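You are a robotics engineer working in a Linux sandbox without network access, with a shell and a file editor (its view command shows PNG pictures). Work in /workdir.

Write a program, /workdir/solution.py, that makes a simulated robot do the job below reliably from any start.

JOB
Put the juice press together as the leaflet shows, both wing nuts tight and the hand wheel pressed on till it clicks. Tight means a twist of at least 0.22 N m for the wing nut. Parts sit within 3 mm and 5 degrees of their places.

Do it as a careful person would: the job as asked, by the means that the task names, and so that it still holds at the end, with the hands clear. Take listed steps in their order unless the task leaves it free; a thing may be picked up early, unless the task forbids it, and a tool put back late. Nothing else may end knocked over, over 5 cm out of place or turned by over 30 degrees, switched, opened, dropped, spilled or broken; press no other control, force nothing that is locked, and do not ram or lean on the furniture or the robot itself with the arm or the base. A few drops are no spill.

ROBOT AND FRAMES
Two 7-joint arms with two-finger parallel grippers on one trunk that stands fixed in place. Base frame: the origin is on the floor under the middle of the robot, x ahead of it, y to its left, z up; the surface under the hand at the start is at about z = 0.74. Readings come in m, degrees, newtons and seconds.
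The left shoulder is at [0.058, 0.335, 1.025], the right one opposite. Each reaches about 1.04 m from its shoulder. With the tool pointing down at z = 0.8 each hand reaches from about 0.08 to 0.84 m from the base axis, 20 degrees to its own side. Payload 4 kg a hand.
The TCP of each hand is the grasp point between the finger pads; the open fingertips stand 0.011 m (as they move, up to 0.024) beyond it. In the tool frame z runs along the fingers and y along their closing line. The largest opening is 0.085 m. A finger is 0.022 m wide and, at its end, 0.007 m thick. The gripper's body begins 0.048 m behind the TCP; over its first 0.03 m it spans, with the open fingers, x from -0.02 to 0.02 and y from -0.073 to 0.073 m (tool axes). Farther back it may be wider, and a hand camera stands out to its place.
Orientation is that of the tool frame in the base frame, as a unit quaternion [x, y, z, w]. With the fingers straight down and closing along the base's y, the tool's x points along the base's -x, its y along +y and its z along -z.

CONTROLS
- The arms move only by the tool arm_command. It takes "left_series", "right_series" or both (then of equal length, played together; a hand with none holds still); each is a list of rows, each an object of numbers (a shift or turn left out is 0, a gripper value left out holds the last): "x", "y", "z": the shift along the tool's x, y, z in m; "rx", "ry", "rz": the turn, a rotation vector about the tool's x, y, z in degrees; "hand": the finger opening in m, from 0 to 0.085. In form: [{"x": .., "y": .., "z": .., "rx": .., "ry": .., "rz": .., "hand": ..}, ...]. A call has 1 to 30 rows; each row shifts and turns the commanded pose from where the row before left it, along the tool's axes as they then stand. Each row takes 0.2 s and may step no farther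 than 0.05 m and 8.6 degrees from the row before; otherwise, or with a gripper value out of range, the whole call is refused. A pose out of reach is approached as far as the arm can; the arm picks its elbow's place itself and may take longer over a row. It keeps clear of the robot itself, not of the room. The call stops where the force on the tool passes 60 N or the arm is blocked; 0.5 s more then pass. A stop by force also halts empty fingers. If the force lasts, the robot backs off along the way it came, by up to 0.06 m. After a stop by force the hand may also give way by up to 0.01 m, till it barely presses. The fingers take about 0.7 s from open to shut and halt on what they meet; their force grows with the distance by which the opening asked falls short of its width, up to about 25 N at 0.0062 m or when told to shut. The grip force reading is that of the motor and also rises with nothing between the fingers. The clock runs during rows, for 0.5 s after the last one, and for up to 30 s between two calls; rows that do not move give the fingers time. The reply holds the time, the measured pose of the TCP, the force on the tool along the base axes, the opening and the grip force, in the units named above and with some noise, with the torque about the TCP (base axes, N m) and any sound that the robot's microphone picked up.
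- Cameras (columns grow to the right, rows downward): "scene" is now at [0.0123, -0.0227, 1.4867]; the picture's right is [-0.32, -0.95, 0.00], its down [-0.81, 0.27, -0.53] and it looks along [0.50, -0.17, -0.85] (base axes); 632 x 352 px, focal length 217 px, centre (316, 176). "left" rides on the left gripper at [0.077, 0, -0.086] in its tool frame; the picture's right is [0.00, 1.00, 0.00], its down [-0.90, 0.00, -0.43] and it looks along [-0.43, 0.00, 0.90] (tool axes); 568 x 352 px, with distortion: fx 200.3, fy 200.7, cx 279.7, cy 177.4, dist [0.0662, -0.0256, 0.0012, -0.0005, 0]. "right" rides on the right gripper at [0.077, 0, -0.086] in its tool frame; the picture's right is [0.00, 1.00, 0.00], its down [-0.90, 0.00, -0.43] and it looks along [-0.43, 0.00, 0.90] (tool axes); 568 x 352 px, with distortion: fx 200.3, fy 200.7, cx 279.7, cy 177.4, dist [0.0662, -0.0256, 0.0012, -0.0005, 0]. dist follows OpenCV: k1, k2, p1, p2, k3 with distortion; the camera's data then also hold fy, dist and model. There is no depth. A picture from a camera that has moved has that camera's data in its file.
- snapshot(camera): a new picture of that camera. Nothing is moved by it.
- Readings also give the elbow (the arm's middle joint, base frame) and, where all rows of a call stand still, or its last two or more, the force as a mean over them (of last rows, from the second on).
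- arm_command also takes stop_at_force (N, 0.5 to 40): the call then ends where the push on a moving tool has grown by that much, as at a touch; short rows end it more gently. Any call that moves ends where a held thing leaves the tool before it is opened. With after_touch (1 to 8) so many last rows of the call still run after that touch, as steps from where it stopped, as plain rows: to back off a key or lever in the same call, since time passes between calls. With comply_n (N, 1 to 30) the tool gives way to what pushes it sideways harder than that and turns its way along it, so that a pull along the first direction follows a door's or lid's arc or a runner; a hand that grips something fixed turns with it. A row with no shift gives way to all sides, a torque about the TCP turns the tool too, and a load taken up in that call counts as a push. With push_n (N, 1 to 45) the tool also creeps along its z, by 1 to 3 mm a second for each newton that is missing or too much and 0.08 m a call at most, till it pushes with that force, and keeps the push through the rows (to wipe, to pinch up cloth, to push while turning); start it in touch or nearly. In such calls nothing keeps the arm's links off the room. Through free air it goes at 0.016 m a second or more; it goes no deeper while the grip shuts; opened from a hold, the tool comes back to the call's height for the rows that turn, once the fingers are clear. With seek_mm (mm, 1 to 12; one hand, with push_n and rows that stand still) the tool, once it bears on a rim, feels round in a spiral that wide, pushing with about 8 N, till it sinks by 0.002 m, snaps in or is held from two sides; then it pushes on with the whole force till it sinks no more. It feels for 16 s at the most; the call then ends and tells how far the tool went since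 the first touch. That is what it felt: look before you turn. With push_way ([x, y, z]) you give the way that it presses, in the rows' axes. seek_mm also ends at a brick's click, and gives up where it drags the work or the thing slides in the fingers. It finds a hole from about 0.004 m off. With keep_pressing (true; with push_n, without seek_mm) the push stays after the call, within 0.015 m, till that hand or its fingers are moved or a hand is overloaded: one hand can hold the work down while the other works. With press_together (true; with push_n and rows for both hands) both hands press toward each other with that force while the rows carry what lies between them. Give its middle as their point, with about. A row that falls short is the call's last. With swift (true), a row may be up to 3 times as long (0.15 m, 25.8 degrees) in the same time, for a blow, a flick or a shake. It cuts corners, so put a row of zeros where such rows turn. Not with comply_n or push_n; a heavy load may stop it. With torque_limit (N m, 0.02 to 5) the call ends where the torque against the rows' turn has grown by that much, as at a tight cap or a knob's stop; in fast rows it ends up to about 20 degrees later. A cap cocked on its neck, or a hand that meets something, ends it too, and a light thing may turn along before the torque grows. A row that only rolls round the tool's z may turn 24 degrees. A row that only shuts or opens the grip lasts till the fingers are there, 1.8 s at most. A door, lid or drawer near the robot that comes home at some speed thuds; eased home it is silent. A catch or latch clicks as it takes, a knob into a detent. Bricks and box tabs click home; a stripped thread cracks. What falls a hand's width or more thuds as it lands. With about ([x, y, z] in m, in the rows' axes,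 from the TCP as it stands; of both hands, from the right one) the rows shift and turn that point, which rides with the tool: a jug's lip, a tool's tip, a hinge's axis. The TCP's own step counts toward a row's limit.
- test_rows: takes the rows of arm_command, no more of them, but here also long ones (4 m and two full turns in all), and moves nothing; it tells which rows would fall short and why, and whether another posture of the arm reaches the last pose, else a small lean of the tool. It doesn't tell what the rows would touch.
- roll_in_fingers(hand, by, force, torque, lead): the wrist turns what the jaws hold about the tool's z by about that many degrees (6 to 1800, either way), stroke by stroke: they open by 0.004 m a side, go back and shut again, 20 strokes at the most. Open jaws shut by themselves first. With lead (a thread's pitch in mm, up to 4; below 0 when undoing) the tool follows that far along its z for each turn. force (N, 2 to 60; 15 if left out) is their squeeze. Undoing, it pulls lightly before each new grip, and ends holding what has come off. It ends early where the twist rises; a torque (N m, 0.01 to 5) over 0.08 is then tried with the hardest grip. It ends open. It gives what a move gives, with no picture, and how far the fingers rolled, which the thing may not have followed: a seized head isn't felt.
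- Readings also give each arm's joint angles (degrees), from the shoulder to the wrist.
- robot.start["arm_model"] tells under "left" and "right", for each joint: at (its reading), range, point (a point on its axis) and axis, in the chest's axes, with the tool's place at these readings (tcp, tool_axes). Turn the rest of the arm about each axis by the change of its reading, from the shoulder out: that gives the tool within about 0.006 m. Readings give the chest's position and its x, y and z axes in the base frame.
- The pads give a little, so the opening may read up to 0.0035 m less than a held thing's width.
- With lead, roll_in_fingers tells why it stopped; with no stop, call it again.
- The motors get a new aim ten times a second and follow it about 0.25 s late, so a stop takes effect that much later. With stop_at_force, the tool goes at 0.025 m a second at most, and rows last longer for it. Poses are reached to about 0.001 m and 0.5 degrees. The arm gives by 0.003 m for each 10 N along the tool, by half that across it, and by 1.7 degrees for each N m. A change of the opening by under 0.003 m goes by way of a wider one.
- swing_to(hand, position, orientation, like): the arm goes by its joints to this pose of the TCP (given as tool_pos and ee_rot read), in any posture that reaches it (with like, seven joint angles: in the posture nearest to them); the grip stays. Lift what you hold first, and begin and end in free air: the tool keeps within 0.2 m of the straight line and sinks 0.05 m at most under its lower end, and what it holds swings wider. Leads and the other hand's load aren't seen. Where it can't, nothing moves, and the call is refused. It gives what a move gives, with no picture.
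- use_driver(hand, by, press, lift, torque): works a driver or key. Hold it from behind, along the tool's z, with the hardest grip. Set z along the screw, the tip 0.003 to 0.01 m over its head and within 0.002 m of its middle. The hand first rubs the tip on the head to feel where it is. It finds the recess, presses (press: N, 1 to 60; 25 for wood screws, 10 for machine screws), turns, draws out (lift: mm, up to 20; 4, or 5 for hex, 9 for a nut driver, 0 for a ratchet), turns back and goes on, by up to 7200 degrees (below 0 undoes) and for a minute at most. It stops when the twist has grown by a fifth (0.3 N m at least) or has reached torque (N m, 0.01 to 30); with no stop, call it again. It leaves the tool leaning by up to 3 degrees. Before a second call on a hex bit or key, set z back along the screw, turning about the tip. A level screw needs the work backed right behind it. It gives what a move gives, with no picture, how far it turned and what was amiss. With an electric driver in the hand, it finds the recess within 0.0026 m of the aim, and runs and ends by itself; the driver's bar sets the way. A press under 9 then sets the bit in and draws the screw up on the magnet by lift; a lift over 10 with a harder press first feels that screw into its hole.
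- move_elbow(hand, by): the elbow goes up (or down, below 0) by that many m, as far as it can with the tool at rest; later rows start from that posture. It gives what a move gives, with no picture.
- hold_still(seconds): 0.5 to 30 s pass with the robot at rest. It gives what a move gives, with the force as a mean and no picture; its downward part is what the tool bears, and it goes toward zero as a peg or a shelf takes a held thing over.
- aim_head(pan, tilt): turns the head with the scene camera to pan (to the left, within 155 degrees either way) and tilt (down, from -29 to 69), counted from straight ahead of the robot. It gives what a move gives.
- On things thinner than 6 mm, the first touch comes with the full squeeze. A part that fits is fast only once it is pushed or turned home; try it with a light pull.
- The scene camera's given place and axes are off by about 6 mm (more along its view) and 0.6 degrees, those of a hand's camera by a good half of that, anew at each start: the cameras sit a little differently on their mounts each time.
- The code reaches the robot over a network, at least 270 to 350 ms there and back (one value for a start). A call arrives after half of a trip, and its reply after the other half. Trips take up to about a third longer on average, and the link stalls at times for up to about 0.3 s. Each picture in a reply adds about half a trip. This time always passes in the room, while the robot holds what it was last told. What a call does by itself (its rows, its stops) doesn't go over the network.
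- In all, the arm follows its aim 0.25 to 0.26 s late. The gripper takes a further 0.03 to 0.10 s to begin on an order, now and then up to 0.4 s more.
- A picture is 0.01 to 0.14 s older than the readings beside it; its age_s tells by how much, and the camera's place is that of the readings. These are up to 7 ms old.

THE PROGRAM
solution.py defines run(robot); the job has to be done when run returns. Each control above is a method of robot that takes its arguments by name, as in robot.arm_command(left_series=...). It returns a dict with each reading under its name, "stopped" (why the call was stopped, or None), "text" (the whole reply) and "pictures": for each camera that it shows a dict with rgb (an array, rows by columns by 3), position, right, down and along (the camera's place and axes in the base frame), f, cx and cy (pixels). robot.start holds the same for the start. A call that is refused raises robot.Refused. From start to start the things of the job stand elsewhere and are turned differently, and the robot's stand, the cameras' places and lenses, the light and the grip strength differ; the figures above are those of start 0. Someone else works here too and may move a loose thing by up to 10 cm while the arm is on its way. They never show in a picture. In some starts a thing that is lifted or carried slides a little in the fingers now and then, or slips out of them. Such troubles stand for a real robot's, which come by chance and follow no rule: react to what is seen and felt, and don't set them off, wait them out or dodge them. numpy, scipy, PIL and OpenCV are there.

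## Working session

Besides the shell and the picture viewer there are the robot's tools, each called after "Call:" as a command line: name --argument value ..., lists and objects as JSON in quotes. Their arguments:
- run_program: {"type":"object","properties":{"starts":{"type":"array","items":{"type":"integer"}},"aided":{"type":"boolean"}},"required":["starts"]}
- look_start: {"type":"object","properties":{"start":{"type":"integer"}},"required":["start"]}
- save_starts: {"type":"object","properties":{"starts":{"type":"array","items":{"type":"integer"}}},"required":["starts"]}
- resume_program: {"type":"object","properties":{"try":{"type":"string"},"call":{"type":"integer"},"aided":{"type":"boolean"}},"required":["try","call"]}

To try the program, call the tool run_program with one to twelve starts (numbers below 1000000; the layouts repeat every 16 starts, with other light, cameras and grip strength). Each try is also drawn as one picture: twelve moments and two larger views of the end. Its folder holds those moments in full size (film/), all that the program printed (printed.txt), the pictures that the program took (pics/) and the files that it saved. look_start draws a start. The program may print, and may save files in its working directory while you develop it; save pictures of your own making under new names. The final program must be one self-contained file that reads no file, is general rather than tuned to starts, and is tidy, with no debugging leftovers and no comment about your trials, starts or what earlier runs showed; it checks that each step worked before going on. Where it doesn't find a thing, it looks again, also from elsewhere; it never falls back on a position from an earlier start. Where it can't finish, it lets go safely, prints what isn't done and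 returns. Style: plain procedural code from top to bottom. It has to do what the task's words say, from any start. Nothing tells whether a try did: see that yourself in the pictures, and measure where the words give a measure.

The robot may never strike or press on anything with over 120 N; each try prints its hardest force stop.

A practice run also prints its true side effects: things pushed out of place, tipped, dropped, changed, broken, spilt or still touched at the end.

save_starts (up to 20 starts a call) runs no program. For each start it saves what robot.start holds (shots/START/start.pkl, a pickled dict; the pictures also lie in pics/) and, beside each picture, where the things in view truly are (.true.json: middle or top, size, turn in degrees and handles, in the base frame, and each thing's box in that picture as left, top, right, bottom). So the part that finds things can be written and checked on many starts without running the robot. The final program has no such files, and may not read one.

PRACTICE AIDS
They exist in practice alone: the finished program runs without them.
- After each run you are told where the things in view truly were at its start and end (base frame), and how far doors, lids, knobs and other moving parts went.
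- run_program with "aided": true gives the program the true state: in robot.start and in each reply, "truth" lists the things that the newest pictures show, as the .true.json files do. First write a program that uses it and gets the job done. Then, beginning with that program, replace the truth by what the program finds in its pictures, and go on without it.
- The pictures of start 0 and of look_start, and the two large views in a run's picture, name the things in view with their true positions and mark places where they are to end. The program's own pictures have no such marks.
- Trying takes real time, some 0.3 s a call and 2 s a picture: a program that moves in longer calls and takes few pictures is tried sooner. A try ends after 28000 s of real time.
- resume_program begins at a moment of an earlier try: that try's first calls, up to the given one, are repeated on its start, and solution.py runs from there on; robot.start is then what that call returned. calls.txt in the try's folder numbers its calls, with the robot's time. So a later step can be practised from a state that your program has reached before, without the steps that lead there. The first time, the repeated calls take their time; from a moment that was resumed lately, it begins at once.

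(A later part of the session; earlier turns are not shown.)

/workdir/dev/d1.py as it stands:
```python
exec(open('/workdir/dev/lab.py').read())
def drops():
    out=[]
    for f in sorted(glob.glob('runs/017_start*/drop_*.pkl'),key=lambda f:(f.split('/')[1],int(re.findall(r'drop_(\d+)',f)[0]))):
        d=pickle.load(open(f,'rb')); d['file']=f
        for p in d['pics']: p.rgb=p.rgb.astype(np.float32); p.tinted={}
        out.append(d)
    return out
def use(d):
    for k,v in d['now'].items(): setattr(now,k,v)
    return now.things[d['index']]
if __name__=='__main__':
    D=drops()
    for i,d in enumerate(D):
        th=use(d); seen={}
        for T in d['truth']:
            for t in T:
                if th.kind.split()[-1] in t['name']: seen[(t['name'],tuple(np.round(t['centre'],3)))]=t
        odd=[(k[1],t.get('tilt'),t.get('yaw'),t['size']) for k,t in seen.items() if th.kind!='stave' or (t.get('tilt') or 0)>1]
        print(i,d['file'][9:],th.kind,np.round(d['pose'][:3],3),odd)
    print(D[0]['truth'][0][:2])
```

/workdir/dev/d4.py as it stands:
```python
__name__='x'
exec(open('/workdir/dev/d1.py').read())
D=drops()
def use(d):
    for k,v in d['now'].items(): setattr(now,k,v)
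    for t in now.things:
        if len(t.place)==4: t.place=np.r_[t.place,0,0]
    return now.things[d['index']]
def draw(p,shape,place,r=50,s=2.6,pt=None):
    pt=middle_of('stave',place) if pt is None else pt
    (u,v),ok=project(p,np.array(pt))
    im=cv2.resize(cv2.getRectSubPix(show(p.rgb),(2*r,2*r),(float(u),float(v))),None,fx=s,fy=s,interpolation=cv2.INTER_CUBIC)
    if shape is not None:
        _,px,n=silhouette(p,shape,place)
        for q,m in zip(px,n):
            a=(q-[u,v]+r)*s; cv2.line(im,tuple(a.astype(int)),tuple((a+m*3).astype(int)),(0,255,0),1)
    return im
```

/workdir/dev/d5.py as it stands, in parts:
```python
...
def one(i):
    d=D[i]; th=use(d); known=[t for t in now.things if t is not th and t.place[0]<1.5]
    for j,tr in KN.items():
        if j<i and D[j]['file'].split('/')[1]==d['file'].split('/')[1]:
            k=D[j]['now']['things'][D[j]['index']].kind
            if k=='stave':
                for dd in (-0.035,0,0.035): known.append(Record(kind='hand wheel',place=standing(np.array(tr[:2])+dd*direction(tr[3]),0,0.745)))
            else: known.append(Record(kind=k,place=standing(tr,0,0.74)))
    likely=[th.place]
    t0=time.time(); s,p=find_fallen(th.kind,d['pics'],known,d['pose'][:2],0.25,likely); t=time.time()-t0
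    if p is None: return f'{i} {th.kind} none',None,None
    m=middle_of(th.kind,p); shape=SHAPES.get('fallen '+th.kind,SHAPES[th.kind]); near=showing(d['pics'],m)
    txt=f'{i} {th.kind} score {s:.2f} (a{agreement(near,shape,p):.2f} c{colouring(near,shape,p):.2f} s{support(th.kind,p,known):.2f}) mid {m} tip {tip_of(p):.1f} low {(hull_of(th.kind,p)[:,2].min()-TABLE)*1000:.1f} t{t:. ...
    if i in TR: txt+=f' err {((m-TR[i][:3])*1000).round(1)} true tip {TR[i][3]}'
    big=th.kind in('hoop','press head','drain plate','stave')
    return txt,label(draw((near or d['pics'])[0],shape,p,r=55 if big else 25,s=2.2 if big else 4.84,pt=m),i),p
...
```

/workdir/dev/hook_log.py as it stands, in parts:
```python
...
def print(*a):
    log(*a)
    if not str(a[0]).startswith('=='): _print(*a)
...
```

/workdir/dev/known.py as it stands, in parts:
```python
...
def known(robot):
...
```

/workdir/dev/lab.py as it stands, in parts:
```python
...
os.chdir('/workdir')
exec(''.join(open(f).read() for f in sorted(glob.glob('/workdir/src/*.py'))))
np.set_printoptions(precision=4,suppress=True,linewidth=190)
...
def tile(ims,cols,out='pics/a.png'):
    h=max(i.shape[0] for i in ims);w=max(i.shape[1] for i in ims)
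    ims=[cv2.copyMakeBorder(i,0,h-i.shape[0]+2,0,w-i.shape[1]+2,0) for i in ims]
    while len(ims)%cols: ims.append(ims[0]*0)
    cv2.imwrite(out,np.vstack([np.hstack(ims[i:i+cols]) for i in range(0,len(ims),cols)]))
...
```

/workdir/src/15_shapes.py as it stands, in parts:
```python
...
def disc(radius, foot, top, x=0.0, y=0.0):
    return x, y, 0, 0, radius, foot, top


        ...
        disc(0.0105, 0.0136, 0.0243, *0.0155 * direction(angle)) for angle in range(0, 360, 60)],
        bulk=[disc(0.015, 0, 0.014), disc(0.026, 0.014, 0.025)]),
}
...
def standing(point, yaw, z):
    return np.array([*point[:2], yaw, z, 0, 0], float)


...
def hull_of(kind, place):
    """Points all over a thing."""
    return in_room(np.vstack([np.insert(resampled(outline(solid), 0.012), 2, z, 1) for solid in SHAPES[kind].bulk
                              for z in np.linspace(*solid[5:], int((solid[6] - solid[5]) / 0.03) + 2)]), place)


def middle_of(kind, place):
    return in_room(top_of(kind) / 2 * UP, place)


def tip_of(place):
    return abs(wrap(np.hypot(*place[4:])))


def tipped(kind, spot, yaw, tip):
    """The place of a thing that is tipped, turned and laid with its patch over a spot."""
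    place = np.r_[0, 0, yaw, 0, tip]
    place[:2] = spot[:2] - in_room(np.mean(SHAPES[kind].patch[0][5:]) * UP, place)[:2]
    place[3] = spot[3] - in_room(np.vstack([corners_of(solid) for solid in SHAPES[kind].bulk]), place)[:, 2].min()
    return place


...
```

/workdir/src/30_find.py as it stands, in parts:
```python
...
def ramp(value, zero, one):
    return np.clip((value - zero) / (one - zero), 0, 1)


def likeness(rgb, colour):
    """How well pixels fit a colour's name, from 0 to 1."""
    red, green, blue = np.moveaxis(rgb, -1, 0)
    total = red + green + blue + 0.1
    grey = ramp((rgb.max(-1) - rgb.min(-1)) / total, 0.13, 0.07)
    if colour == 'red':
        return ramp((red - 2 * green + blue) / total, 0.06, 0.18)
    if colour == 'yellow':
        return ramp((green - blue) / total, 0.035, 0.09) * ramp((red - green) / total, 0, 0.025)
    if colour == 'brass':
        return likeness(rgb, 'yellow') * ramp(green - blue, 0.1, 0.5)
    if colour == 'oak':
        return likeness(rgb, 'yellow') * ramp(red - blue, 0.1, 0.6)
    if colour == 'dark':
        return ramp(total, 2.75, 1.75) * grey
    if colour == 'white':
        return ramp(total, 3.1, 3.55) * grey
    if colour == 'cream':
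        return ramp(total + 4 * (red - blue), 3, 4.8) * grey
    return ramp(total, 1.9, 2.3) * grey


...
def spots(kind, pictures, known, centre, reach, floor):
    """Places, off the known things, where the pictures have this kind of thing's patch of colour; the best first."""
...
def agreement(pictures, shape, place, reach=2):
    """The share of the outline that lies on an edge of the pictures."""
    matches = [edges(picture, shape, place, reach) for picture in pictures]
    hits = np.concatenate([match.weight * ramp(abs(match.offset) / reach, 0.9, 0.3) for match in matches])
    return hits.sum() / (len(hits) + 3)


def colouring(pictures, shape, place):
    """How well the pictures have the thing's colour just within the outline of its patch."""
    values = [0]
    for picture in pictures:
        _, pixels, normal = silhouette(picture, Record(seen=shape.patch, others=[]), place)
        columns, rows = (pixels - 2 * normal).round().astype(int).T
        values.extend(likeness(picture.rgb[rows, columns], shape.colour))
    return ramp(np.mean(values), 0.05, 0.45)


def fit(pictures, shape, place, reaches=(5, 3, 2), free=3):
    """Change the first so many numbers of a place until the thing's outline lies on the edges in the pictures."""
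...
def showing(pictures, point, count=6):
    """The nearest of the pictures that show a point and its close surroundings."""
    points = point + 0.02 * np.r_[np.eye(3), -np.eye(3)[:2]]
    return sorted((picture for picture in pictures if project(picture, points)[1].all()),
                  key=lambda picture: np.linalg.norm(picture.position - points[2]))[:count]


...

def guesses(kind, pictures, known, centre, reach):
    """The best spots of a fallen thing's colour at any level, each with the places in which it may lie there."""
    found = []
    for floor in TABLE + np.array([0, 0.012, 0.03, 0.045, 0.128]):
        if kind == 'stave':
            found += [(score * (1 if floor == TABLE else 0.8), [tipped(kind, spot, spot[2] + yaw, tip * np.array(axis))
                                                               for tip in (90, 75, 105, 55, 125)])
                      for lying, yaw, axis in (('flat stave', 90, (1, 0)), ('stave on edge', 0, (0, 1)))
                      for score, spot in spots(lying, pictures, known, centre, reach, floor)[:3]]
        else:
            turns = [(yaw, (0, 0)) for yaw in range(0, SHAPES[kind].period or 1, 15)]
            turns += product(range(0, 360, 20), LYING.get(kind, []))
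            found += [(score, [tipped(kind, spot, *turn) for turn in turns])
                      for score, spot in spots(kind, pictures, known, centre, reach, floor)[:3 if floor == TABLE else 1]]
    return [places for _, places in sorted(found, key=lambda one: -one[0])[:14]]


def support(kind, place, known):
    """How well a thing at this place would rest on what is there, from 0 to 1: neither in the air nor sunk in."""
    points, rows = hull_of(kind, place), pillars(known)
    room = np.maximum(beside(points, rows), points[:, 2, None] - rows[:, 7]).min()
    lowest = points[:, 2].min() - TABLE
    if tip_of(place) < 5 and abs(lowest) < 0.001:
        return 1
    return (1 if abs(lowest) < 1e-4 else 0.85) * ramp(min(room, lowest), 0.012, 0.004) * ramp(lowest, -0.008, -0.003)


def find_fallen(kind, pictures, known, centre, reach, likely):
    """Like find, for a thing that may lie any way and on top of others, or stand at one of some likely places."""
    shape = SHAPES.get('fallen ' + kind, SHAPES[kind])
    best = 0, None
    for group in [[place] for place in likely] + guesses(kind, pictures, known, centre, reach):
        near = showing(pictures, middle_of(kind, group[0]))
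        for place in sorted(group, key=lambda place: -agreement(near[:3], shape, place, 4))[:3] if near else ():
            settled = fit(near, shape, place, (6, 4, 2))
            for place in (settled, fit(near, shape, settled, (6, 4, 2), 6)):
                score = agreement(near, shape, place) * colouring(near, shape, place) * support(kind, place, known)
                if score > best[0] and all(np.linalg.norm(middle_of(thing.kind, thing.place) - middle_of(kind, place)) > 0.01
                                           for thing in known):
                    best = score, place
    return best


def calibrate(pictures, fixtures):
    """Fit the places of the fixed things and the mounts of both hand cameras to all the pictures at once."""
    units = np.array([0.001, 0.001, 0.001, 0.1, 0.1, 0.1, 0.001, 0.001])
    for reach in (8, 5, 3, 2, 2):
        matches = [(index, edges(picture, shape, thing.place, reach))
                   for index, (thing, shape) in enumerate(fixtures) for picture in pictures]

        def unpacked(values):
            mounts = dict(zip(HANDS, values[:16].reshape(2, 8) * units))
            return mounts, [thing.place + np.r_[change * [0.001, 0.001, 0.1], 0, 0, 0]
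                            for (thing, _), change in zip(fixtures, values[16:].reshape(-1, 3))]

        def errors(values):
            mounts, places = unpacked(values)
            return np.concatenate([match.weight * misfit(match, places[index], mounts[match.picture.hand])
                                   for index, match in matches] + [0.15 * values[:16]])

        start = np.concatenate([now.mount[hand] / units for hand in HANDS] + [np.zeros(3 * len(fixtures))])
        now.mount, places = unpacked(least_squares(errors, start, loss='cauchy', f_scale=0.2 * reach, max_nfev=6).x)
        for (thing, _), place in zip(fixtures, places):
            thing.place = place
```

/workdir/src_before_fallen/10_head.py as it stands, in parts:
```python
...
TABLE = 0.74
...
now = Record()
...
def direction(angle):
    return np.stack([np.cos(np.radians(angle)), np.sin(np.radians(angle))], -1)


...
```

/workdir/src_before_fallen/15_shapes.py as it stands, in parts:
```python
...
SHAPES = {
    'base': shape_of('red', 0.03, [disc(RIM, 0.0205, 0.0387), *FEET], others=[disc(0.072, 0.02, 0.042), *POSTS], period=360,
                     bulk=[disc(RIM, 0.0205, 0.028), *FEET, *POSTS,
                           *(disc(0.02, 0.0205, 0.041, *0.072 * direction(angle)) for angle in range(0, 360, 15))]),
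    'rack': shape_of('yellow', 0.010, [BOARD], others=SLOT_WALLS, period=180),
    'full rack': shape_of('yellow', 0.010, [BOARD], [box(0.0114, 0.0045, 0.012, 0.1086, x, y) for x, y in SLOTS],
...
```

View /workdir/pics/a.png

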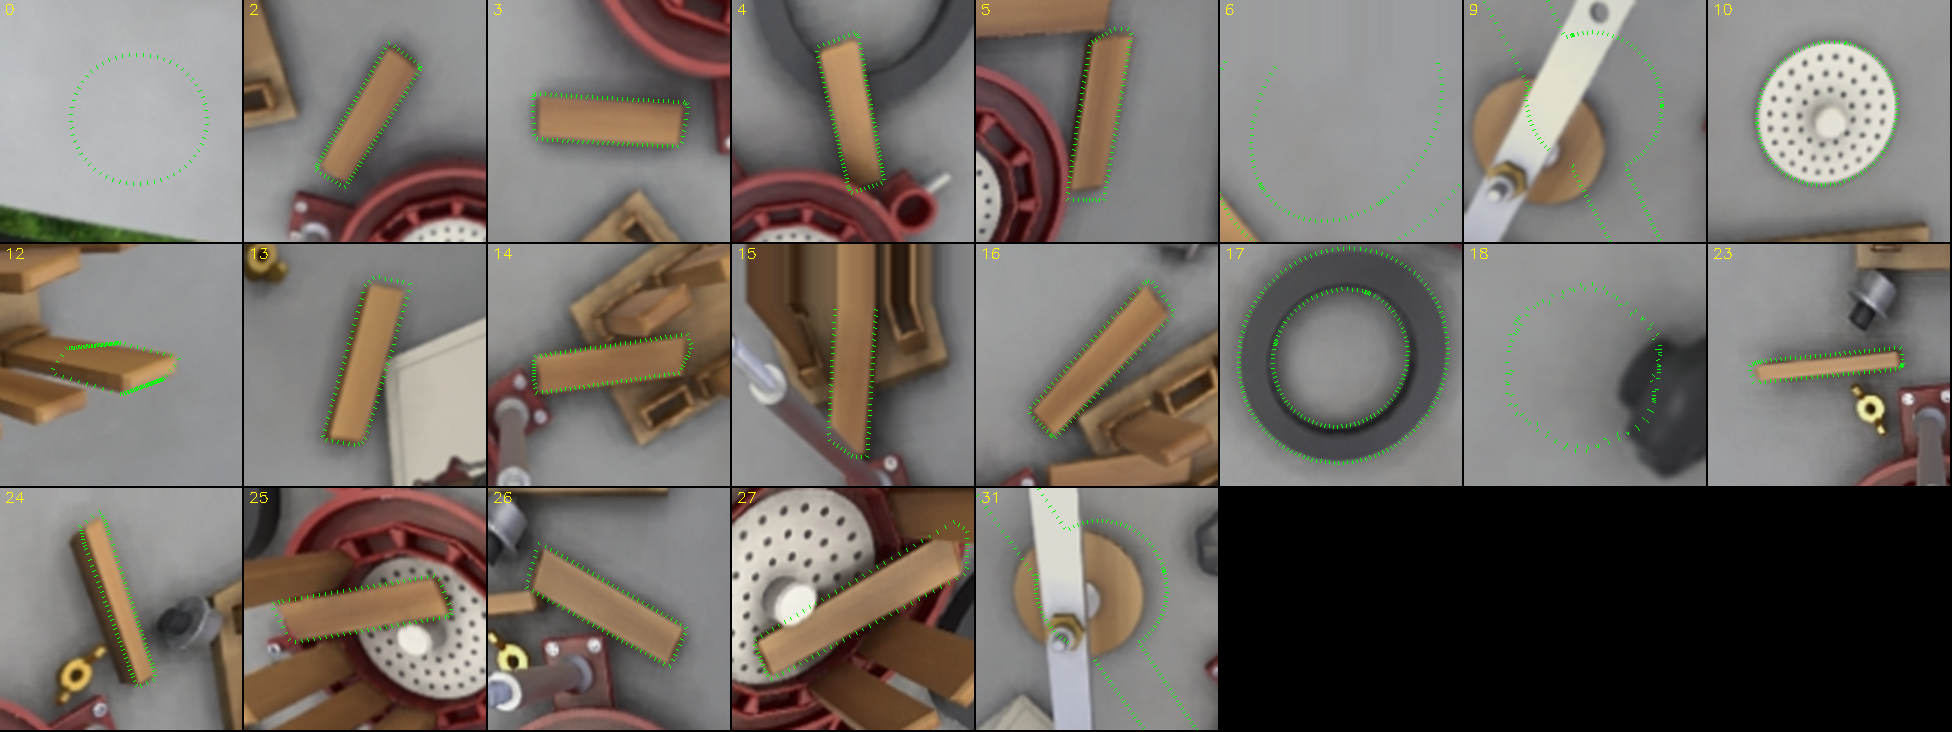

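```bash
cd /workdir && cat > dev/ed.py <<'EOF'
def sub(f,a,b,n=1):
    s=open(f).read(); assert s.count(a)>=1,(f,a); assert n==0 or s.count(a)==n,(f,a,s.count(a)); open(f,'w').write(s.replace(a,b))
def between(f,a,b,new):
    s=open(f).read(); i=s.index(a); j=s.index(b,i) if b else len(s); open(f,'w').write(s[:i]+new+s[j:])
H,S,P,F,L,K,W=['/workdir/src/'+n+'.py' for n in '10_head 15_shapes 20_pictures 30_find 40_plan 50_look 60_work'.split()]
EOF
python - <<'EOF'
exec(open('dev/ed.py').read())
sub(S,"place = np.r_[0, 0, yaw, 0, tip]","place = np.array([0, 0, yaw, 0, *tip], float)")
between(S,"LYING = ","TINTS =","""LYING = {'stave': [(90, 0), (0, 90)], 'strainer': [(0, 76)], 'wing nut': [(90, 0), (128, 0), (0, 50)],
         'hand wheel': [(0, 52), (0, 90), (0, 180)], 'hoop': [(0, 20), (0, 45)], 'drain plate': [(0, 15)], 'press head': []}
""")
sub(F,"LYING.get(kind, [])","LYING[kind]")
sub(F,"""    if tip_of(place) < 5 and abs(lowest) < 0.001:
        return 1
    return (1 if abs(lowest) < 1e-4 else 0.85) * ramp(""","""    return ramp(""")
between(F,"            settled = fit(","                if score > best[0] and all(np.linalg.norm(middle_of","""            ways = [(0.85, fit(near, shape, fit(near, shape, place, (7,)), (7, 5, 3, 2), 6))]
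            if tuple(place[4:]) in [(0, 0), *LYING[kind]]:
                ways.append((1, fit(near, shape, place, (7, 4, 2))))
            for trust, place in ways:
                score = trust * agreement(near, shape, place) * colouring(near, shape, place) * support(kind, place, known)
""")
sub('dev/d5.py',"for dd in (-0.035,0,0.035): known.append(Record(kind='hand wheel',place=standing(np.array(tr[:2])+dd*direction(tr[3]),0,0.745)))","for dd in (-0.035,-0.018,0,0.018,0.035): known.append(Record(kind='hand wheel',place=standing(np.array(tr[:2])+dd*direction(tr[3]),0,0.735+tr[2])))")
sub('dev/d5.py',"KN={","KN={24:(0.443,-0.182,0.04,85),")
EOF
time OMP_NUM_THREADS=1 OPENBLAS_NUM_THREADS=1 python dev/d5.py
```

```text
0 drain plate score 0.99 (a0.99 c1.00 s1.00) mid [ 0.4692 -0.2624  0.785 ] tip 0.0 low 30.0 t3.2 err [ 0.2 -0.4  2. ] true tip 0
1 strainer score 0.45 (a0.45 c1.00 s1.00) mid [ 0.3753 -0.2241  0.7848] tip 76.0 low 30.0 t3.7 err [ -89.7 -221.1   27.8] true tip 180
2 stave score 0.81 (a0.89 c0.91 s1.00) mid [ 0.5615 -0.1652  0.7448] tip 90.0 low 0.0 t6.6 err [-0.5 -0.2 -0.2] true tip 90
3 stave score 0.48 (a0.48 c1.00 s1.00) mid [ 0.6226 -0.0521  0.802 ] tip 0.0 low 12.0 t6.1 err [ 0.6 -0.1  0. ] true tip 4
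4 stave score 0.73 (a0.86 c1.00 s1.00) mid [ 0.3645 -0.3337  0.7601] tip 111.4 low -3.0 t5.5 err [0.5 0.3 0.1] true tip 74
5 stave score 0.73 (a0.86 c1.00 s1.00) mid [ 0.3641 -0.3345  0.758 ] tip 105.7 low -1.0 t5.2 err [-233.9  -90.5   13. ] true tip 90
6 hoop score 0.25 (a0.29 c1.00 s1.00) mid [ 0.5067 -0.2412  0.8308] tip 35.2 low 41.4 t5.5 err [ 3.7  5.8 -1.2] true tip 44
7 hand wheel score 0.69 (a0.69 c1.00 s1.00) mid [ 0.4041 -0.4817  0.7525] tip 0.0 low 0.0 t7.9
8 wing nut score 0.68 (a0.66 c1.00 s1.00) mid [ 0.3575 -0.0122  0.7615] tip 0.0 low 12.0 t5.1
9 press head score 0.81 (a0.81 c1.00 s1.00) mid [ 0.5826 -0.4842  0.798 ] tip 0.0 low 0.0 t4.2 err [ 0.6 -0.2  0. ] true tip 0
10 drain plate score 0.99 (a0.99 c1.00 s1.00) mid [0.4383 0.0929 0.755 ] tip 0.0 low 0.0 t2.8 err [0.3 0.9 0. ] true tip 0
11 strainer score 0.65 (a0.65 c1.00 s1.00) mid [0.4737 0.02   0.7548] tip 76.0 low 0.0 t3.9 err [-0.3 -1.   0.8] true tip 76
12 stave score 0.65 (a0.40 c1.00 s1.00) mid [0.5955 0.1081 0.8767] tip 126.7 low 97.4 t5.6
13 stave score 0.79 (a0.79 c1.00 s1.00) mid [ 0.8056 -0.1343  0.7448] tip 90.0 low 0.0 t4.6 err [ 0.6  1.7 -0.2] true tip 90
14 stave score 0.76 (a0.76 c1.00 s1.00) mid [ 0.5796 -0.0734  0.7568] tip 90.0 low 12.0 t6.1 err [-0.4  0.6 -0.2] true tip 90
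15 stave score 0.65 (a0.76 c1.00 s1.00) mid [ 0.5794 -0.0743  0.7603] tip 94.4 low 7.6 t5.7
16 stave score 0.84 (a0.84 c1.00 s1.00) mid [ 0.5116 -0.0539  0.7448] tip 90.0 low 0.0 t5.7 err [-0.4  1.1 -0.2] true tip 90
17 hoop score 0.98 (a0.98 c1.00 s1.00) mid [ 0.5275 -0.4871  0.7479] tip 0.0 low -1.0 t5.1 err [-0.5  0.9 -1.1] true tip 0
18 hand wheel score 0.79 (a0.93 c1.00 s1.00) mid [ 0.373  -0.5454  0.7578] tip 52.4 low -1.8 t7.9
19 wing nut score 0.89 (a0.89 c1.00 s1.00) mid [ 0.6336 -0.3838  0.7495] tip 0.0 low 0.0 t4.9
20 wing nut score 0.84 (a0.84 c1.00 s1.00) mid [ 0.684  -0.0247  0.7492] tip 90.0 low 0.0 t5.3
21 press head score 0.80 (a0.80 c1.00 s1.00) mid [ 0.6499 -0.4528  0.798 ] tip 0.0 low 0.0 t3.3 err [-0.1  0.2 -0. ] true tip 0
22 strainer score 0.27 (a0.21 c1.00 s1.00) mid [ 0.2172 -0.0656  0.7548] tip 76.0 low 0.0 t2.4 err [-219.8  -96.6    0.8] true tip 76
23 stave score 0.75 (a0.75 c1.00 s1.00) mid [ 0.4024 -0.0047  0.7518] tip 90.0 low 0.0 t5.3 err [-0.6  0.3 -0.2] true tip 90
24 stave score 0.52 (a0.65 c1.00 s1.00) mid [ 0.3997 -0.0034  0.7572] tip 98.3 low -1.2 t5.6 err [-43.3 178.6 -28.8] true tip 82
25 stave score 0.60 (a0.60 c1.00 s1.00) mid [0.5641 0.1562 0.7448] tip 90.0 low 0.0 t5.5 err [ 0.1  1.2 -0.2] true tip 90
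26 stave score 0.86 (a0.86 c1.00 s1.00) mid [ 0.4959 -0.0119  0.7448] tip 90.0 low 0.0 t6.4 err [-0.1  0.1 -0.2] true tip 90
27 stave score 0.59 (a0.70 c1.00 s1.00) mid [0.5032 0.1323 0.7663] tip 103.4 low 3.0 t5.8 err [1.2 2.3 2.3] true tip 90
28 hoop score 0.20 (a0.20 c1.00 s1.00) mid [ 0.4928 -0.1741  0.7939] tip 0.0 low 45.0 t5.1 err [ 19.8 -28.1 -48.1] true tip 47
29 hand wheel score 0.95 (a0.95 c1.00 s1.00) mid [ 0.4113 -0.3615  0.7525] tip 0.0 low 0.0 t8.5
30 wing nut score 0.72 (a0.72 c1.00 s1.00) mid [ 0.2525 -0.2343  0.7492] tip 90.0 low 0.0 t4.6
31 press head score 0.83 (a0.83 c1.00 s1.00) mid [ 0.5187 -0.4122  0.798 ] tip 0.0 low 0.0 t3.6 err [-0.3 -0.2  0. ] true tip 0
real	1m25.473s
user	2m46.148s
sys	0m0.679s
```

View /workdir/pics/a.png

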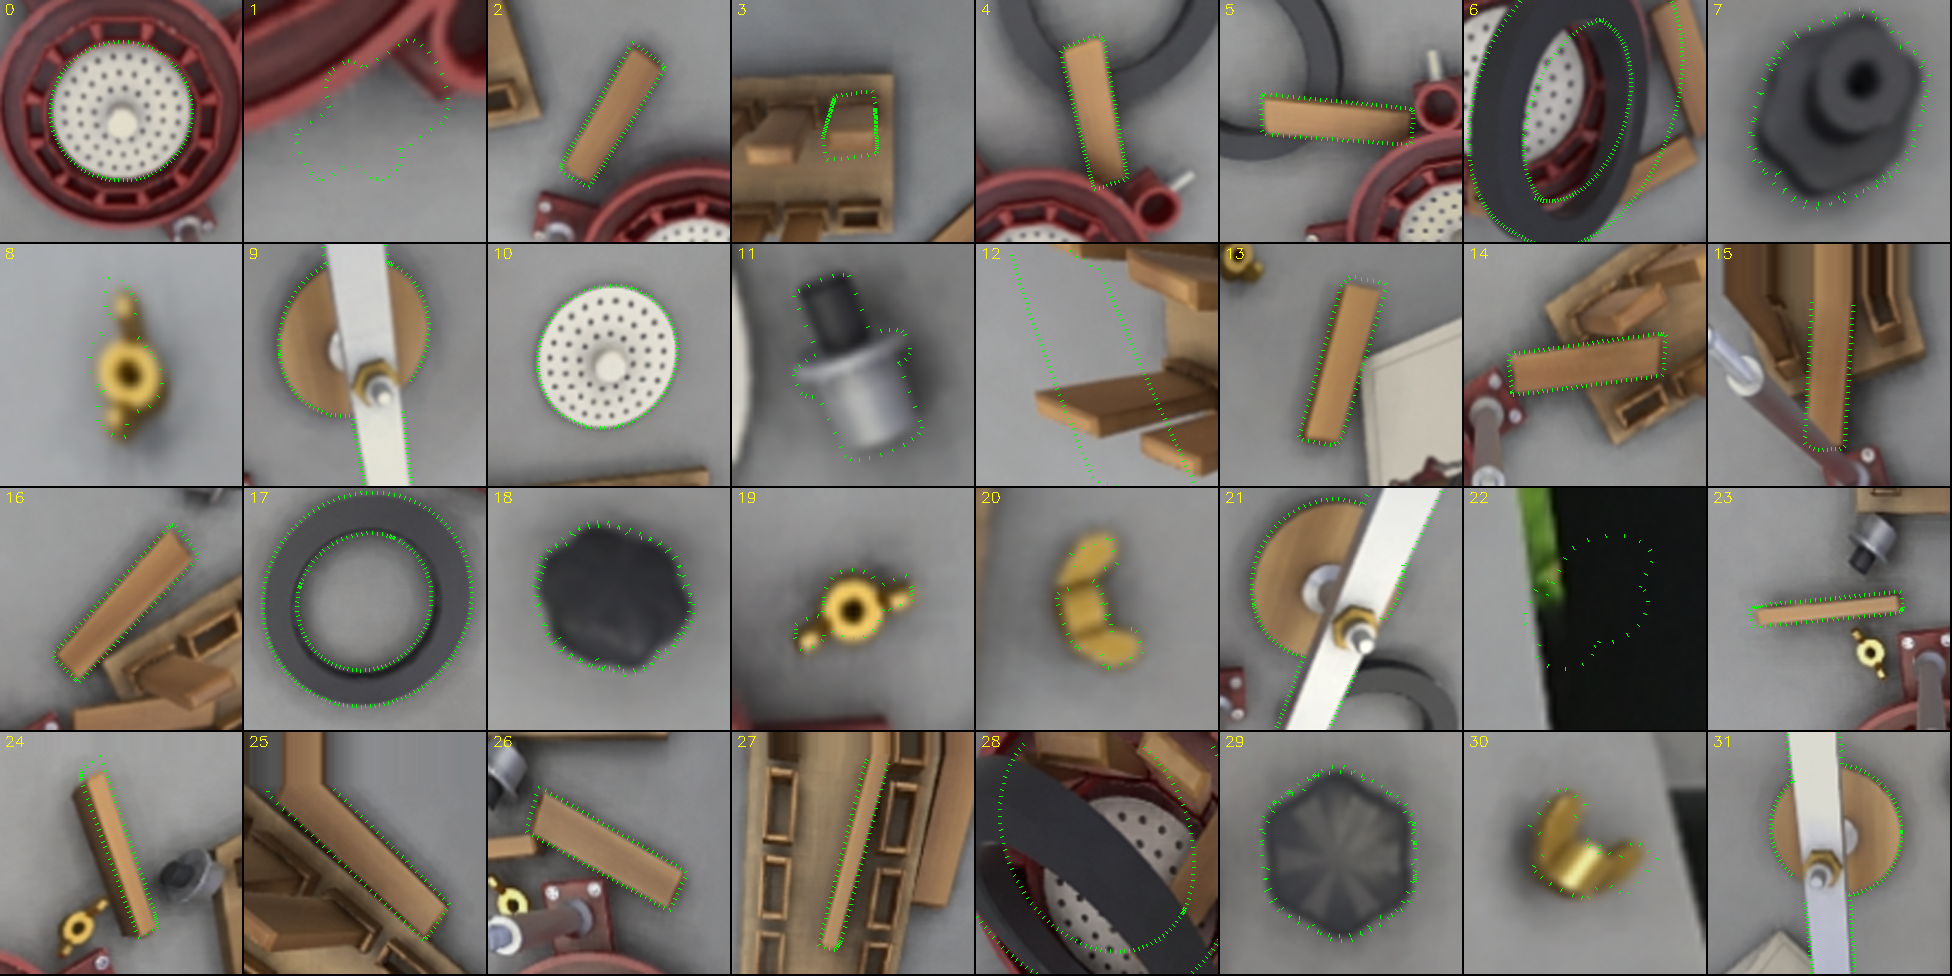

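```bash
cd /workdir && python - <<'EOF'
exec(open('dev/d4.py').read())
d=D[22]; th=use(d); known=[t for t in now.things if t is not th]
for k in ('strainer','fallen strainer'):
    print(k,[(round(float(s),2),p[:2].round(3)) for s,p in spots(k,d['pics'],known,d['pose'][:2],0.25,TABLE)[:8]])
d=D[11]; th=use(d); known=[t for t in now.things if t is not th]
for k in ('strainer','fallen strainer'):
    print(k,[(round(float(s),2),p[:2].round(3)) for s,p in spots(k,d['pics'],known,d['pose'][:2],0.25,TABLE)[:8]])
print(now.table)
EOF
grep -h -A8 -i "wheel" runs/015_start2/*.txt | grep -i size | head -3; grep -l -i "hand wheel" -r shots/*/pics/*.true.json data 2>/dev/null | head -3
```

```text
strainer [(0.63, array([ 0.233, -0.014])), (0.62, array([ 0.233, -0.055])), (0.62, array([ 0.233, -0.037])), (0.61, array([0.433, 0.022])), (0.55, array([ 0.244, -0.179])), (0.54, array([0.233, 0.058])), (0.53, array([ 0.442, -0.062])), (0.51, array([ 0.497, -0.064]))]
fallen strainer [(0.59, array([0.431, 0.023])), (0.56, array([ 0.442, -0.062])), (0.52, array([ 0.233, -0.181])), (0.5, array([ 0.497, -0.064])), (0.46, array([0.235, 0.058])), (0.46, array([ 0.373, -0.128])), (0.44, array([0.46 , 0.037])), (0.43, array([ 0.235, -0.013]))]
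strainer [(0.66, array([0.48 , 0.025])), (0.59, array([ 0.437, -0.243])), (0.53, array([ 0.527, -0.165])), (0.52, array([ 0.473, -0.222])), (0.46, array([ 0.474, -0.287])), (0.46, array([ 0.455, -0.002])), (0.41, array([0.477, 0.003])), (0.39, array([ 0.491, -0.195]))]
fallen strainer [(0.69, array([0.482, 0.028])), (0.6, array([ 0.437, -0.246])), (0.53, array([ 0.474, -0.225])), (0.52, array([ 0.531, -0.165])), (0.48, array([0.458, 0.001])), (0.44, array([ 0.476, -0.29 ])), (0.42, array([0.479, 0.006])), (0.41, array([ 0.531, -0.357]))]
[[ 1.005 -0.295]
 [ 1.     0.235]
 [ 0.985  0.39 ]
 [ 0.38   0.395]
 [ 0.33   0.395]
 [ 0.325  0.39 ]
 [ 0.32  -0.26 ]
 [ 0.32  -0.85 ]
 [ 0.325 -0.92 ]
 [ 0.555 -0.92 ]
 [ 0.985 -0.915]
 [ 1.005 -0.315]]
```

```bash
cd /workdir && python - <<'EOF'
exec(open('dev/ed.py').read())
sub(S,"(0, 90), (0, 180)]","(0, 90), (0, 167)]")
sub(S,"bulk=[disc(0.015, 0, 0.014), disc(0.026, 0.014, 0.025)]","others=[disc(0.012, 0.0243, 0.028)], bulk=[disc(0.015, 0, 0.014), disc(0.026, 0.014, 0.0243), disc(0.004, 0.0243, 0.03)]")
sub(F,"ramp(np.mean(values), 0.05, 0.45)","ramp(np.mean(values), *((0.5, 0.85) if shape.colour == 'dark' else (0.1, 0.45)))")
between(F,"def guesses","def support",'''def guesses(kind, pictures, known, centre, reach):
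    """For each of the best spots of a fallen thing's colour, at any level, the places in which it may lie there."""
    for floor in TABLE + np.array([0, 0.012, 0.03, 0.045, 0.128]):
        if kind == 'stave':
            for lying, yaw, axis in (('flat stave', 90, (1, 0)), ('stave on edge', 0, (0, 1))):
                for _, spot in spots(lying, pictures, known, centre, reach, floor)[:4]:
                    yield [tipped(kind, spot, spot[2] + yaw, np.multiply(tip, axis)) for tip in (90, 75, 105, 55, 125)]
        else:
            turns = [*product(range(0, SHAPES[kind].period or 1, 15), [(0, 0)]), *product(range(0, 360, 20), LYING[kind])]
            for _, spot in spots(kind, pictures, known, centre, reach, floor)[:8 if floor == TABLE else 2]:
                yield [tipped(kind, spot, yaw, tip) for yaw, tip in turns]


''')
between(F,"def find_fallen","def calibrate",'''def find_fallen(kind, pictures, known, centre, reach, likely):
    """Like find, for a thing that may lie any way and on top of others, or stand at one of some likely places."""
    shape = SHAPES.get('fallen ' + kind, SHAPES[kind])
    rough = []
    for places in [*([place] for place in likely), *guesses(kind, pictures, known, centre, reach)]:
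        near = showing(pictures, middle_of(kind, places[0]))
        if len(near) > 1:
            ranked = sorted(((agreement(near[:3], shape, place, 5), place) for place in places), key=lambda one: -one[0])
            rough += [(score * (0.3 + colouring(near, shape, place)), place) for score, place in ranked[:4]]
    best = 0, None
    for _, start in sorted(rough, key=lambda one: -one[0])[:24]:
        near = showing(pictures, middle_of(kind, start))
        ways = [(0.85, fit(near, shape, fit(near, shape, start, (7,)), (7, 5, 3, 2), 6))]
        if tuple(start[4:]) in [(0, 0), *LYING[kind]]:
            ways.append((1, fit(near, shape, start, (7, 4, 2))))
        for trust, place in ways:
            middle = middle_of(kind, place)
            seen = showing(pictures, middle)
            if seen and all(np.linalg.norm((middle_of(kind, thing.place) - middle) * [1, 1, 0.3]) > 0.012
                            for thing in known if thing.kind == kind):
                score = (trust * ramp(len(seen), -1, 3) * agreement(seen, shape, place) * colouring(seen, shape, place)
                         * support(kind, place, known))
                best = max(best, (score, place), key=lambda one: one[0])
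    return best


''')
EOF
time OMP_NUM_THREADS=1 OPENBLAS_NUM_THREADS=1 python dev/d5.py
```

```text
0 drain plate score 0.99 (a0.99 c1.00 s1.00) mid [ 0.4692 -0.2624  0.785 ] tip 0.0 low 30.0 t3.8 err [ 0.2 -0.4  2. ] true tip 0
1 strainer score 0.38 (a0.49 c0.76 s1.00) mid [ 0.4752 -0.0076  0.7548] tip 76.0 low 0.0 t6.1 err [10.2 -4.6 -2.2] true tip 180
2 stave score 0.80 (a0.89 c0.90 s1.00) mid [ 0.5615 -0.1652  0.7448] tip 90.0 low 0.0 t4.8 err [-0.5 -0.2 -0.2] true tip 90
3 stave score 0.48 (a0.48 c1.00 s1.00) mid [ 0.6226 -0.0521  0.802 ] tip 0.0 low 12.0 t4.4 err [ 0.6 -0.1  0. ] true tip 4
4 stave score 0.73 (a0.86 c1.00 s1.00) mid [ 0.3645 -0.3337  0.7601] tip 111.1 low -2.8 t4.8 err [0.5 0.3 0.1] true tip 74
5 stave score 0.73 (a0.86 c1.00 s1.00) mid [ 0.3641 -0.3345  0.7581] tip 105.6 low -0.9 t3.5 err [-233.9  -90.5   13.1] true tip 90
6 hoop score 0.20 (a0.31 c0.76 s1.00) mid [ 0.5066 -0.2423  0.8314] tip 36.4 low 40.8 t6.3 err [ 3.6  4.7 -0.6] true tip 44
7 hand wheel score 0.69 (a0.69 c1.00 s1.00) mid [ 0.4041 -0.4817  0.755 ] tip 0.0 low 0.0 t13.4
8 wing nut score 0.45 (a0.49 c0.92 s1.00) mid [ 0.3931 -0.3517  0.7477] tip 128.0 low 0.0 t7.9
9 press head score 0.81 (a0.81 c1.00 s1.00) mid [ 0.5826 -0.4842  0.798 ] tip 0.0 low 0.0 t4.8 err [ 0.6 -0.2  0. ] true tip 0
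10 drain plate score 0.99 (a0.99 c1.00 s1.00) mid [0.4383 0.0929 0.755 ] tip 0.0 low 0.0 t4.2 err [0.3 0.9 0. ] true tip 0
11 strainer score 0.42 (a0.42 c1.00 s1.00) mid [ 0.4822 -0.2222  0.7548] tip 76.0 low 0.0 t5.9 err [   8.2 -243.2    0.8] true tip 76
12 stave score 0.27 (a0.43 c1.00 s1.00) mid [0.6213 0.1012 0.8378] tip 91.8 low 84.9 t4.8
13 stave score 0.59 (a0.79 c1.00 s1.00) mid [ 0.8056 -0.1343  0.7448] tip 90.0 low 0.0 t3.7 err [ 0.6  1.7 -0.2] true tip 90
14 stave score 0.76 (a0.76 c1.00 s1.00) mid [ 0.5796 -0.0734  0.7568] tip 90.0 low 12.0 t4.6 err [-0.4  0.6 -0.2] true tip 90
15 stave score 0.65 (a0.76 c1.00 s1.00) mid [ 0.5795 -0.0745  0.7604] tip 94.6 low 7.7 t4.6
16 stave score 0.84 (a0.84 c1.00 s1.00) mid [ 0.5116 -0.0539  0.7448] tip 90.0 low 0.0 t4.6 err [-0.4  1.1 -0.2] true tip 90
17 hoop score 0.98 (a0.98 c1.00 s1.00) mid [ 0.5275 -0.4871  0.7479] tip 0.0 low -1.0 t7.0 err [-0.5  0.9 -1.1] true tip 0
18 hand wheel score 0.79 (a0.93 c1.00 s1.00) mid [ 0.3735 -0.5435  0.7594] tip 52.4 low -1.8 t13.5
19 wing nut score 0.89 (a0.89 c1.00 s1.00) mid [ 0.6336 -0.3838  0.7495] tip 0.0 low 0.0 t6.9
20 wing nut score 0.84 (a0.84 c1.00 s1.00) mid [ 0.684  -0.0247  0.7492] tip 90.0 low 0.0 t7.6
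21 press head score 0.80 (a0.80 c1.00 s1.00) mid [ 0.6499 -0.4528  0.798 ] tip 0.0 low 0.0 t5.3 err [-0.1  0.2 -0. ] true tip 0
22 strainer score 0.73 (a0.73 c1.00 s1.00) mid [0.4362 0.0301 0.7548] tip 76.0 low 0.0 t5.2 err [-0.8 -0.9  0.8] true tip 76
23 stave score 0.75 (a0.75 c1.00 s1.00) mid [ 0.4024 -0.0047  0.7518] tip 90.0 low 0.0 t4.1 err [-0.6  0.3 -0.2] true tip 90
24 stave score 0.40 (a0.49 c0.96 s1.00) mid [0.4414 0.1036 0.758 ] tip 83.0 low 0.3 t4.3 err [ -1.6 285.6 -28. ] true tip 82
25 stave score 0.60 (a0.60 c1.00 s1.00) mid [0.5641 0.1562 0.7448] tip 90.0 low 0.0 t3.9 err [ 0.1  1.2 -0.2] true tip 90
26 stave score 0.86 (a0.86 c1.00 s1.00) mid [ 0.4959 -0.0119  0.7448] tip 90.0 low 0.0 t4.8 err [-0.1  0.1 -0.2] true tip 90
27 stave score 0.62 (a0.92 c1.00 s0.79) mid [ 0.4962 -0.0123  0.7446] tip 85.7 low -4.0 t4.3 err [  -5.8 -142.3  -19.4] true tip 90
28 hoop score 0.05 (a0.20 c0.28 s1.00) mid [ 0.4879 -0.1753  0.7961] tip 8.2 low 37.0 t6.1 err [ 14.9 -29.3 -45.9] true tip 47
29 hand wheel score 0.95 (a0.95 c1.00 s1.00) mid [ 0.4113 -0.3615  0.755 ] tip 0.0 low 0.0 t13.4
30 wing nut score 0.72 (a0.85 c1.00 s1.00) mid [ 0.2519 -0.2341  0.7468] tip 87.0 low -2.6 t6.5
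31 press head score 0.83 (a0.83 c1.00 s1.00) mid [ 0.5187 -0.4122  0.798 ] tip 0.0 low 0.0 t5.2 err [-0.3 -0.2  0. ] true tip 0
real	1m38.186s
user	3m9.923s
sys	0m0.564s
```

```bash
cd /workdir && python - <<'EOF'
exec(open('dev/ed.py').read())
sub(F,"""            ranked = sorted(((agreement(near[:3], shape, place, 5), place) for place in places), key=lambda one: -one[0])
            rough += [(score * (0.3 + colouring(near, shape, place)), place) for score, place in ranked[:4]]
""","""            for place in sorted(places, key=lambda place: -agreement(near[:3], shape, place, 5))[:4]:
                place = fit(near[:4], shape, place, (7, 4))
                rough.append((agreement(near, shape, place, 3) * (0.3 + colouring(near, shape, place)), place))
""")
sub(F,"[:24]:","[:14]:")
sub(F,"fit(near, shape, fit(near, shape, start, (7,)), (7, 5, 3, 2), 6)","fit(near, shape, start, (7, 5, 3, 2), 6)")
sub(F,"fit(near, shape, start, (7, 4, 2))","fit(near, shape, start, (4, 2))")
EOF
python - <<'EOF'
exec(open('dev/d4.py').read())
d=D[7]; th=use(d); sh=SHAPES['hand wheel']; ims=[]
for tip in (167,180):
    R=[]
    for yaw in range(0,360,20):
        p=tipped('hand wheel',standing((0.4041,-0.4817),0,TABLE),yaw,(0,tip)); p=fit(d['pics'],sh,p,(7,4,2)); R.append((agreement(d['pics'],sh,p),p))
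    a,p=max(R,key=lambda r:r[0]); q=fit(d['pics'],sh,p,(5,3,2),6); print(tip,a,p,agreement(d['pics'],sh,q),q,hull_of('hand wheel',q)[:,2].min())
    ims+=[draw(x,sh,q,r=25,s=5,pt=np.array([0.4041,-0.4817,0.755])) for x in d['pics']]
tile(ims,6)
EOF
```

```text
167 0.8676314305715686 [  0.4078  -0.4873 163.9382   0.7701   0.     167.    ] 0.9250589032325771 [  0.4044  -0.4884 158.4729   0.7664 -11.73   175.63  ] 0.7361973556450574
180 0.8981174840606172 [  0.4032  -0.4863 227.976    0.77     0.     180.    ] 0.9313693963105455 [  0.403   -0.4881 226.2247   0.7663  -0.7509 180.2603] 0.7363117926284408
```

View /workdir/pics/a.png

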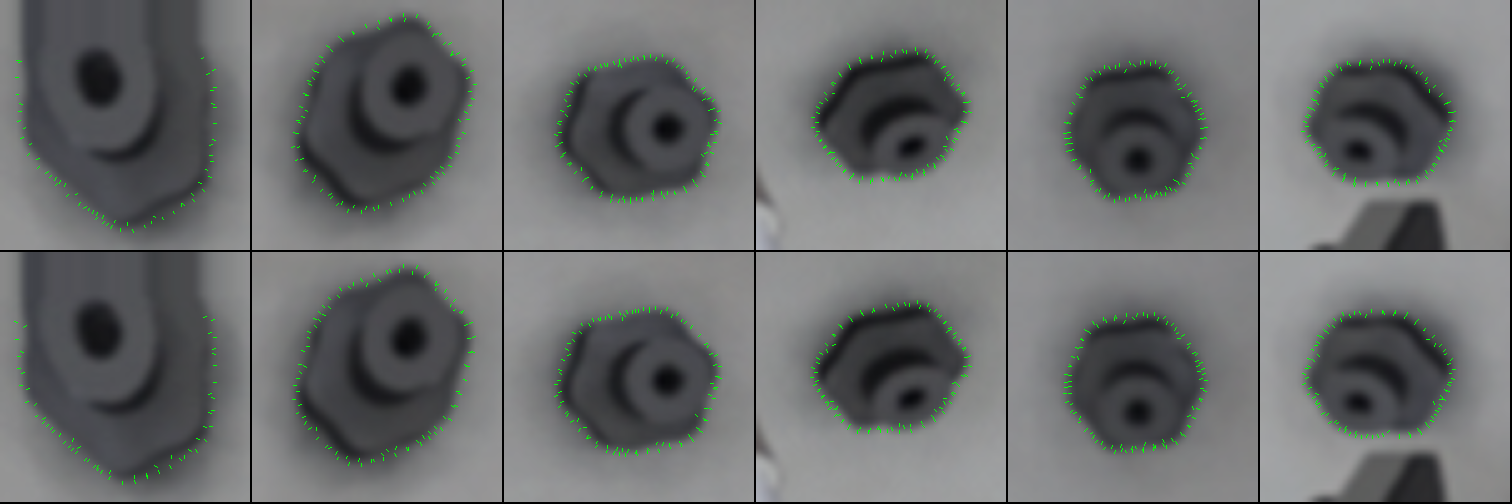

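```bash
cd /workdir && python - <<'EOF'
exec(open('dev/ed.py').read())
sub(S,"(0, 90), (0, 167)]","(0, 90), (0, 180)]")
sub(S,"others=[disc(0.012, 0.0243, 0.028)], bulk=[disc(0.015, 0, 0.014), disc(0.026, 0.014, 0.0243), disc(0.004, 0.0243, 0.03)]","bulk=[disc(0.015, 0, 0.014), disc(0.026, 0.014, 0.026)]")
between(F,"def guesses","def support",'''def guesses(kind, pictures, known, centre, reach):
    """For the best spots of a fallen thing's colour, at any level, groups of places in which it may lie there."""
    for floor in TABLE + np.array([0, 0.012, 0.03, 0.045, 0.128]):
        if kind == 'stave':
            for lying, yaw, axis in (('flat stave', 90, (1, 0)), ('stave on edge', 0, (0, 1))):
                for (_, spot), tips in product(spots(lying, pictures, known, centre, reach, floor)[:4], ([90], [75, 105, 55, 125])):
                    yield [tipped(kind, spot, spot[2] + yaw, np.multiply(tip, axis)) for tip in tips]
        else:
            found = spots(kind, pictures, known, centre, reach, floor)[:8 if floor == TABLE else 2]
            for (_, spot), tip in product(found, [(0, 0), *LYING[kind]]):
                yield [tipped(kind, spot, yaw, tip) for yaw in range(0, 360 if any(tip) else SHAPES[kind].period or 1, 15)]


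''')
sub(F,"agreement(near[:3], shape, place, 5))[:4]:","agreement(near[:3], shape, place, 5))[:2]:")
sub(F,"[:14]:","[:16]:")
EOF
time OMP_NUM_THREADS=1 OPENBLAS_NUM_THREADS=1 python dev/d5.py 1 4 6 7 8 11 14 18 20 22 23 25 28 30; sed -n 1,60p dev/c1.py; cat dev/known.py
```

```text
1 strainer score 0.38 (a0.47 c0.81 s1.00) mid [ 0.4769 -0.0063  0.7548] tip 76.0 low 0.0 t5.1 err [11.9 -3.3 -2.2] true tip 180
4 stave score 0.72 (a0.85 c1.00 s1.00) mid [ 0.3645 -0.3337  0.7601] tip 111.4 low -2.6 t5.5 err [0.5 0.3 0.1] true tip 74
6 hoop score 0.19 (a0.30 c0.73 s1.00) mid [ 0.5067 -0.2422  0.8322] tip 36.0 low 42.0 t6.6 err [3.7 4.8 0.2] true tip 44
7 hand wheel score 0.92 (a0.92 c1.00 s1.00) mid [ 0.403  -0.4883  0.753 ] tip 180.0 low 0.0 t17.6
8 wing nut score 0.51 (a0.51 c1.00 s1.00) mid [ 0.467  -0.1762  0.7942] tip 90.0 low 45.0 t10.8
11 strainer score 0.41 (a0.41 c1.00 s1.00) mid [ 0.4818 -0.2224  0.7548] tip 76.0 low 0.0 t5.7 err [   7.8 -243.4    0.8] true tip 76
14 stave score 0.76 (a0.76 c1.00 s1.00) mid [ 0.5796 -0.0734  0.7568] tip 90.0 low 12.0 t6.1 err [-0.4  0.6 -0.2] true tip 90
18 hand wheel score 0.79 (a0.93 c1.00 s1.00) mid [ 0.3731 -0.5451  0.7581] tip 52.3 low -1.8 t16.3
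20 wing nut score 0.84 (a0.84 c1.00 s1.00) mid [ 0.6839 -0.0245  0.7492] tip 90.0 low 0.0 t9.3
22 strainer score 0.73 (a0.73 c1.00 s1.00) mid [0.4362 0.03   0.7548] tip 76.0 low 0.0 t4.4 err [-0.8 -1.   0.8] true tip 76
23 stave score 0.75 (a0.75 c1.00 s1.00) mid [ 0.4024 -0.0047  0.7518] tip 90.0 low 0.0 t4.9 err [-0.6  0.3 -0.2] true tip 90
25 stave score 0.60 (a0.60 c1.00 s1.00) mid [0.5641 0.1562 0.7448] tip 90.0 low 0.0 t5.3 err [ 0.1  1.2 -0.2] true tip 90
28 hoop score 0.05 (a0.21 c0.29 s1.00) mid [ 0.4881 -0.1757  0.7969] tip 7.9 low 38.1 t7.1 err [ 15.1 -29.7 -45.1] true tip 47
30 wing nut score 0.73 (a0.73 c1.00 s1.00) mid [ 0.2527 -0.2344  0.7492] tip 90.0 low 0.0 t8.0
exec(open('/workdir/dev/lab.py').read())
W=pickle.load(open('dev/world.pkl','rb'))
for s in ([int(a) for a in sys.argv[1:]] or STARTS):
    t0=time.time(); now.things=list(W[s]); K=lambda k:[t for t in now.things if t.kind==k and not getattr(t,'done',0)]
    base,rack=K('base')[0],K('rack')[0]
    now.things+=[Record(kind='stave',place=np.r_[placed(xy,rack.place),rack.place[2],0.752]) for xy in SLOTS]
    now.rack=rack; now.table=np.array([[0.24,-0.75],[0.95,-0.75],[0.95,0.35],[0.24,0.35]],np.float32)
    at=lambda x,y,yaw,z: np.r_[placed((x,y),base.place),base.place[2]+yaw,z]
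    steps=[('drain plate',at(0,0,0,0.768)),('strainer',at(-SOCKET,0,0,0.762))]
    steps+=[('stave',at(*POCKET*direction(a),a+90,0.768)) for a in (-90,90,-60,-120,-30,-150,0,180,30,150,60,120)]
    steps+=[('hoop',at(0,0,0,0.858)),('press head',at(0,0,90,0.840)),('wing nut',at(0,-POST,0,0.930)),('wing nut',at(0,POST,0,0.930)),('hand wheel',at(0,0,0,0.945))]
    o=f'{s:2d} '
    for k,tg in steps:
      for i in range(3):
        p=plan(K(k),tg)
        if p is None: o+=f'[{k[-5:]} NONE] '; t=K(k)[0]; t.place=tg; t.done=1; break
        else:
            t=p.thing; room=min(clearance(q,hand_balls(p.grip.opening),p.rows)[0] for q in(p.pick,p.put))
            o+=f"{k[-5:] if k!='stave' else ''}{p.hand[0].upper()}{'e' if p.grip.yaw else ''}{p.pick[4]:.0f}/{room*1000:.0f} "
        t.place=p.target
        if p.target is tg: t.done=1; break
        o+=f'RELAY{"w" if p.grip.off[0] else ""}{p.cost:.1f}> '
    print(o,round(time.time()-t0),flush=True)
# writes dev/known_stub.py : known(robot) restores the state after take_stock for a layout seen before
import glob,pickle,base64,zlib,re,os
S={}
for f in sorted(glob.glob('/workdir/runs/*/state_51.pkl')):
    s=int(re.search(r'start(\d+)',f)[1])%16; S[s]=open(f,'rb').read()
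print(sorted(S))
open('/workdir/dev/known_stub.py','w').write(f'''
def known(robot):
    import base64,zlib
    S={{k:pickle.loads(v) for k,v in pickle.loads(zlib.decompress(base64.b64decode({base64.b64encode(zlib.compress(pickle.dumps(S))).decode()!r}))).items()}}
    T=robot.start['truth']; T=T.get('things',T) if isinstance(T,dict) else T
    c=np.array([t['centre'][:2] for t in T if t['name']=='drain plate'][0])
    k=min(S,key=lambda k:min(np.linalg.norm(t.place[:2]-c) for t in S[k]['things'] if t.kind=='drain plate'))
    vars(now).update(S[k]); now.robot,now.reply,now.out=robot,robot.start,None; now.aim,now.doubt={{}},{{}}
    for hand in HANDS: swing(hand,PARK[hand])
    return k
''')
real	0m58.542s
user	1m52.543s
sys	0m0.383s
```

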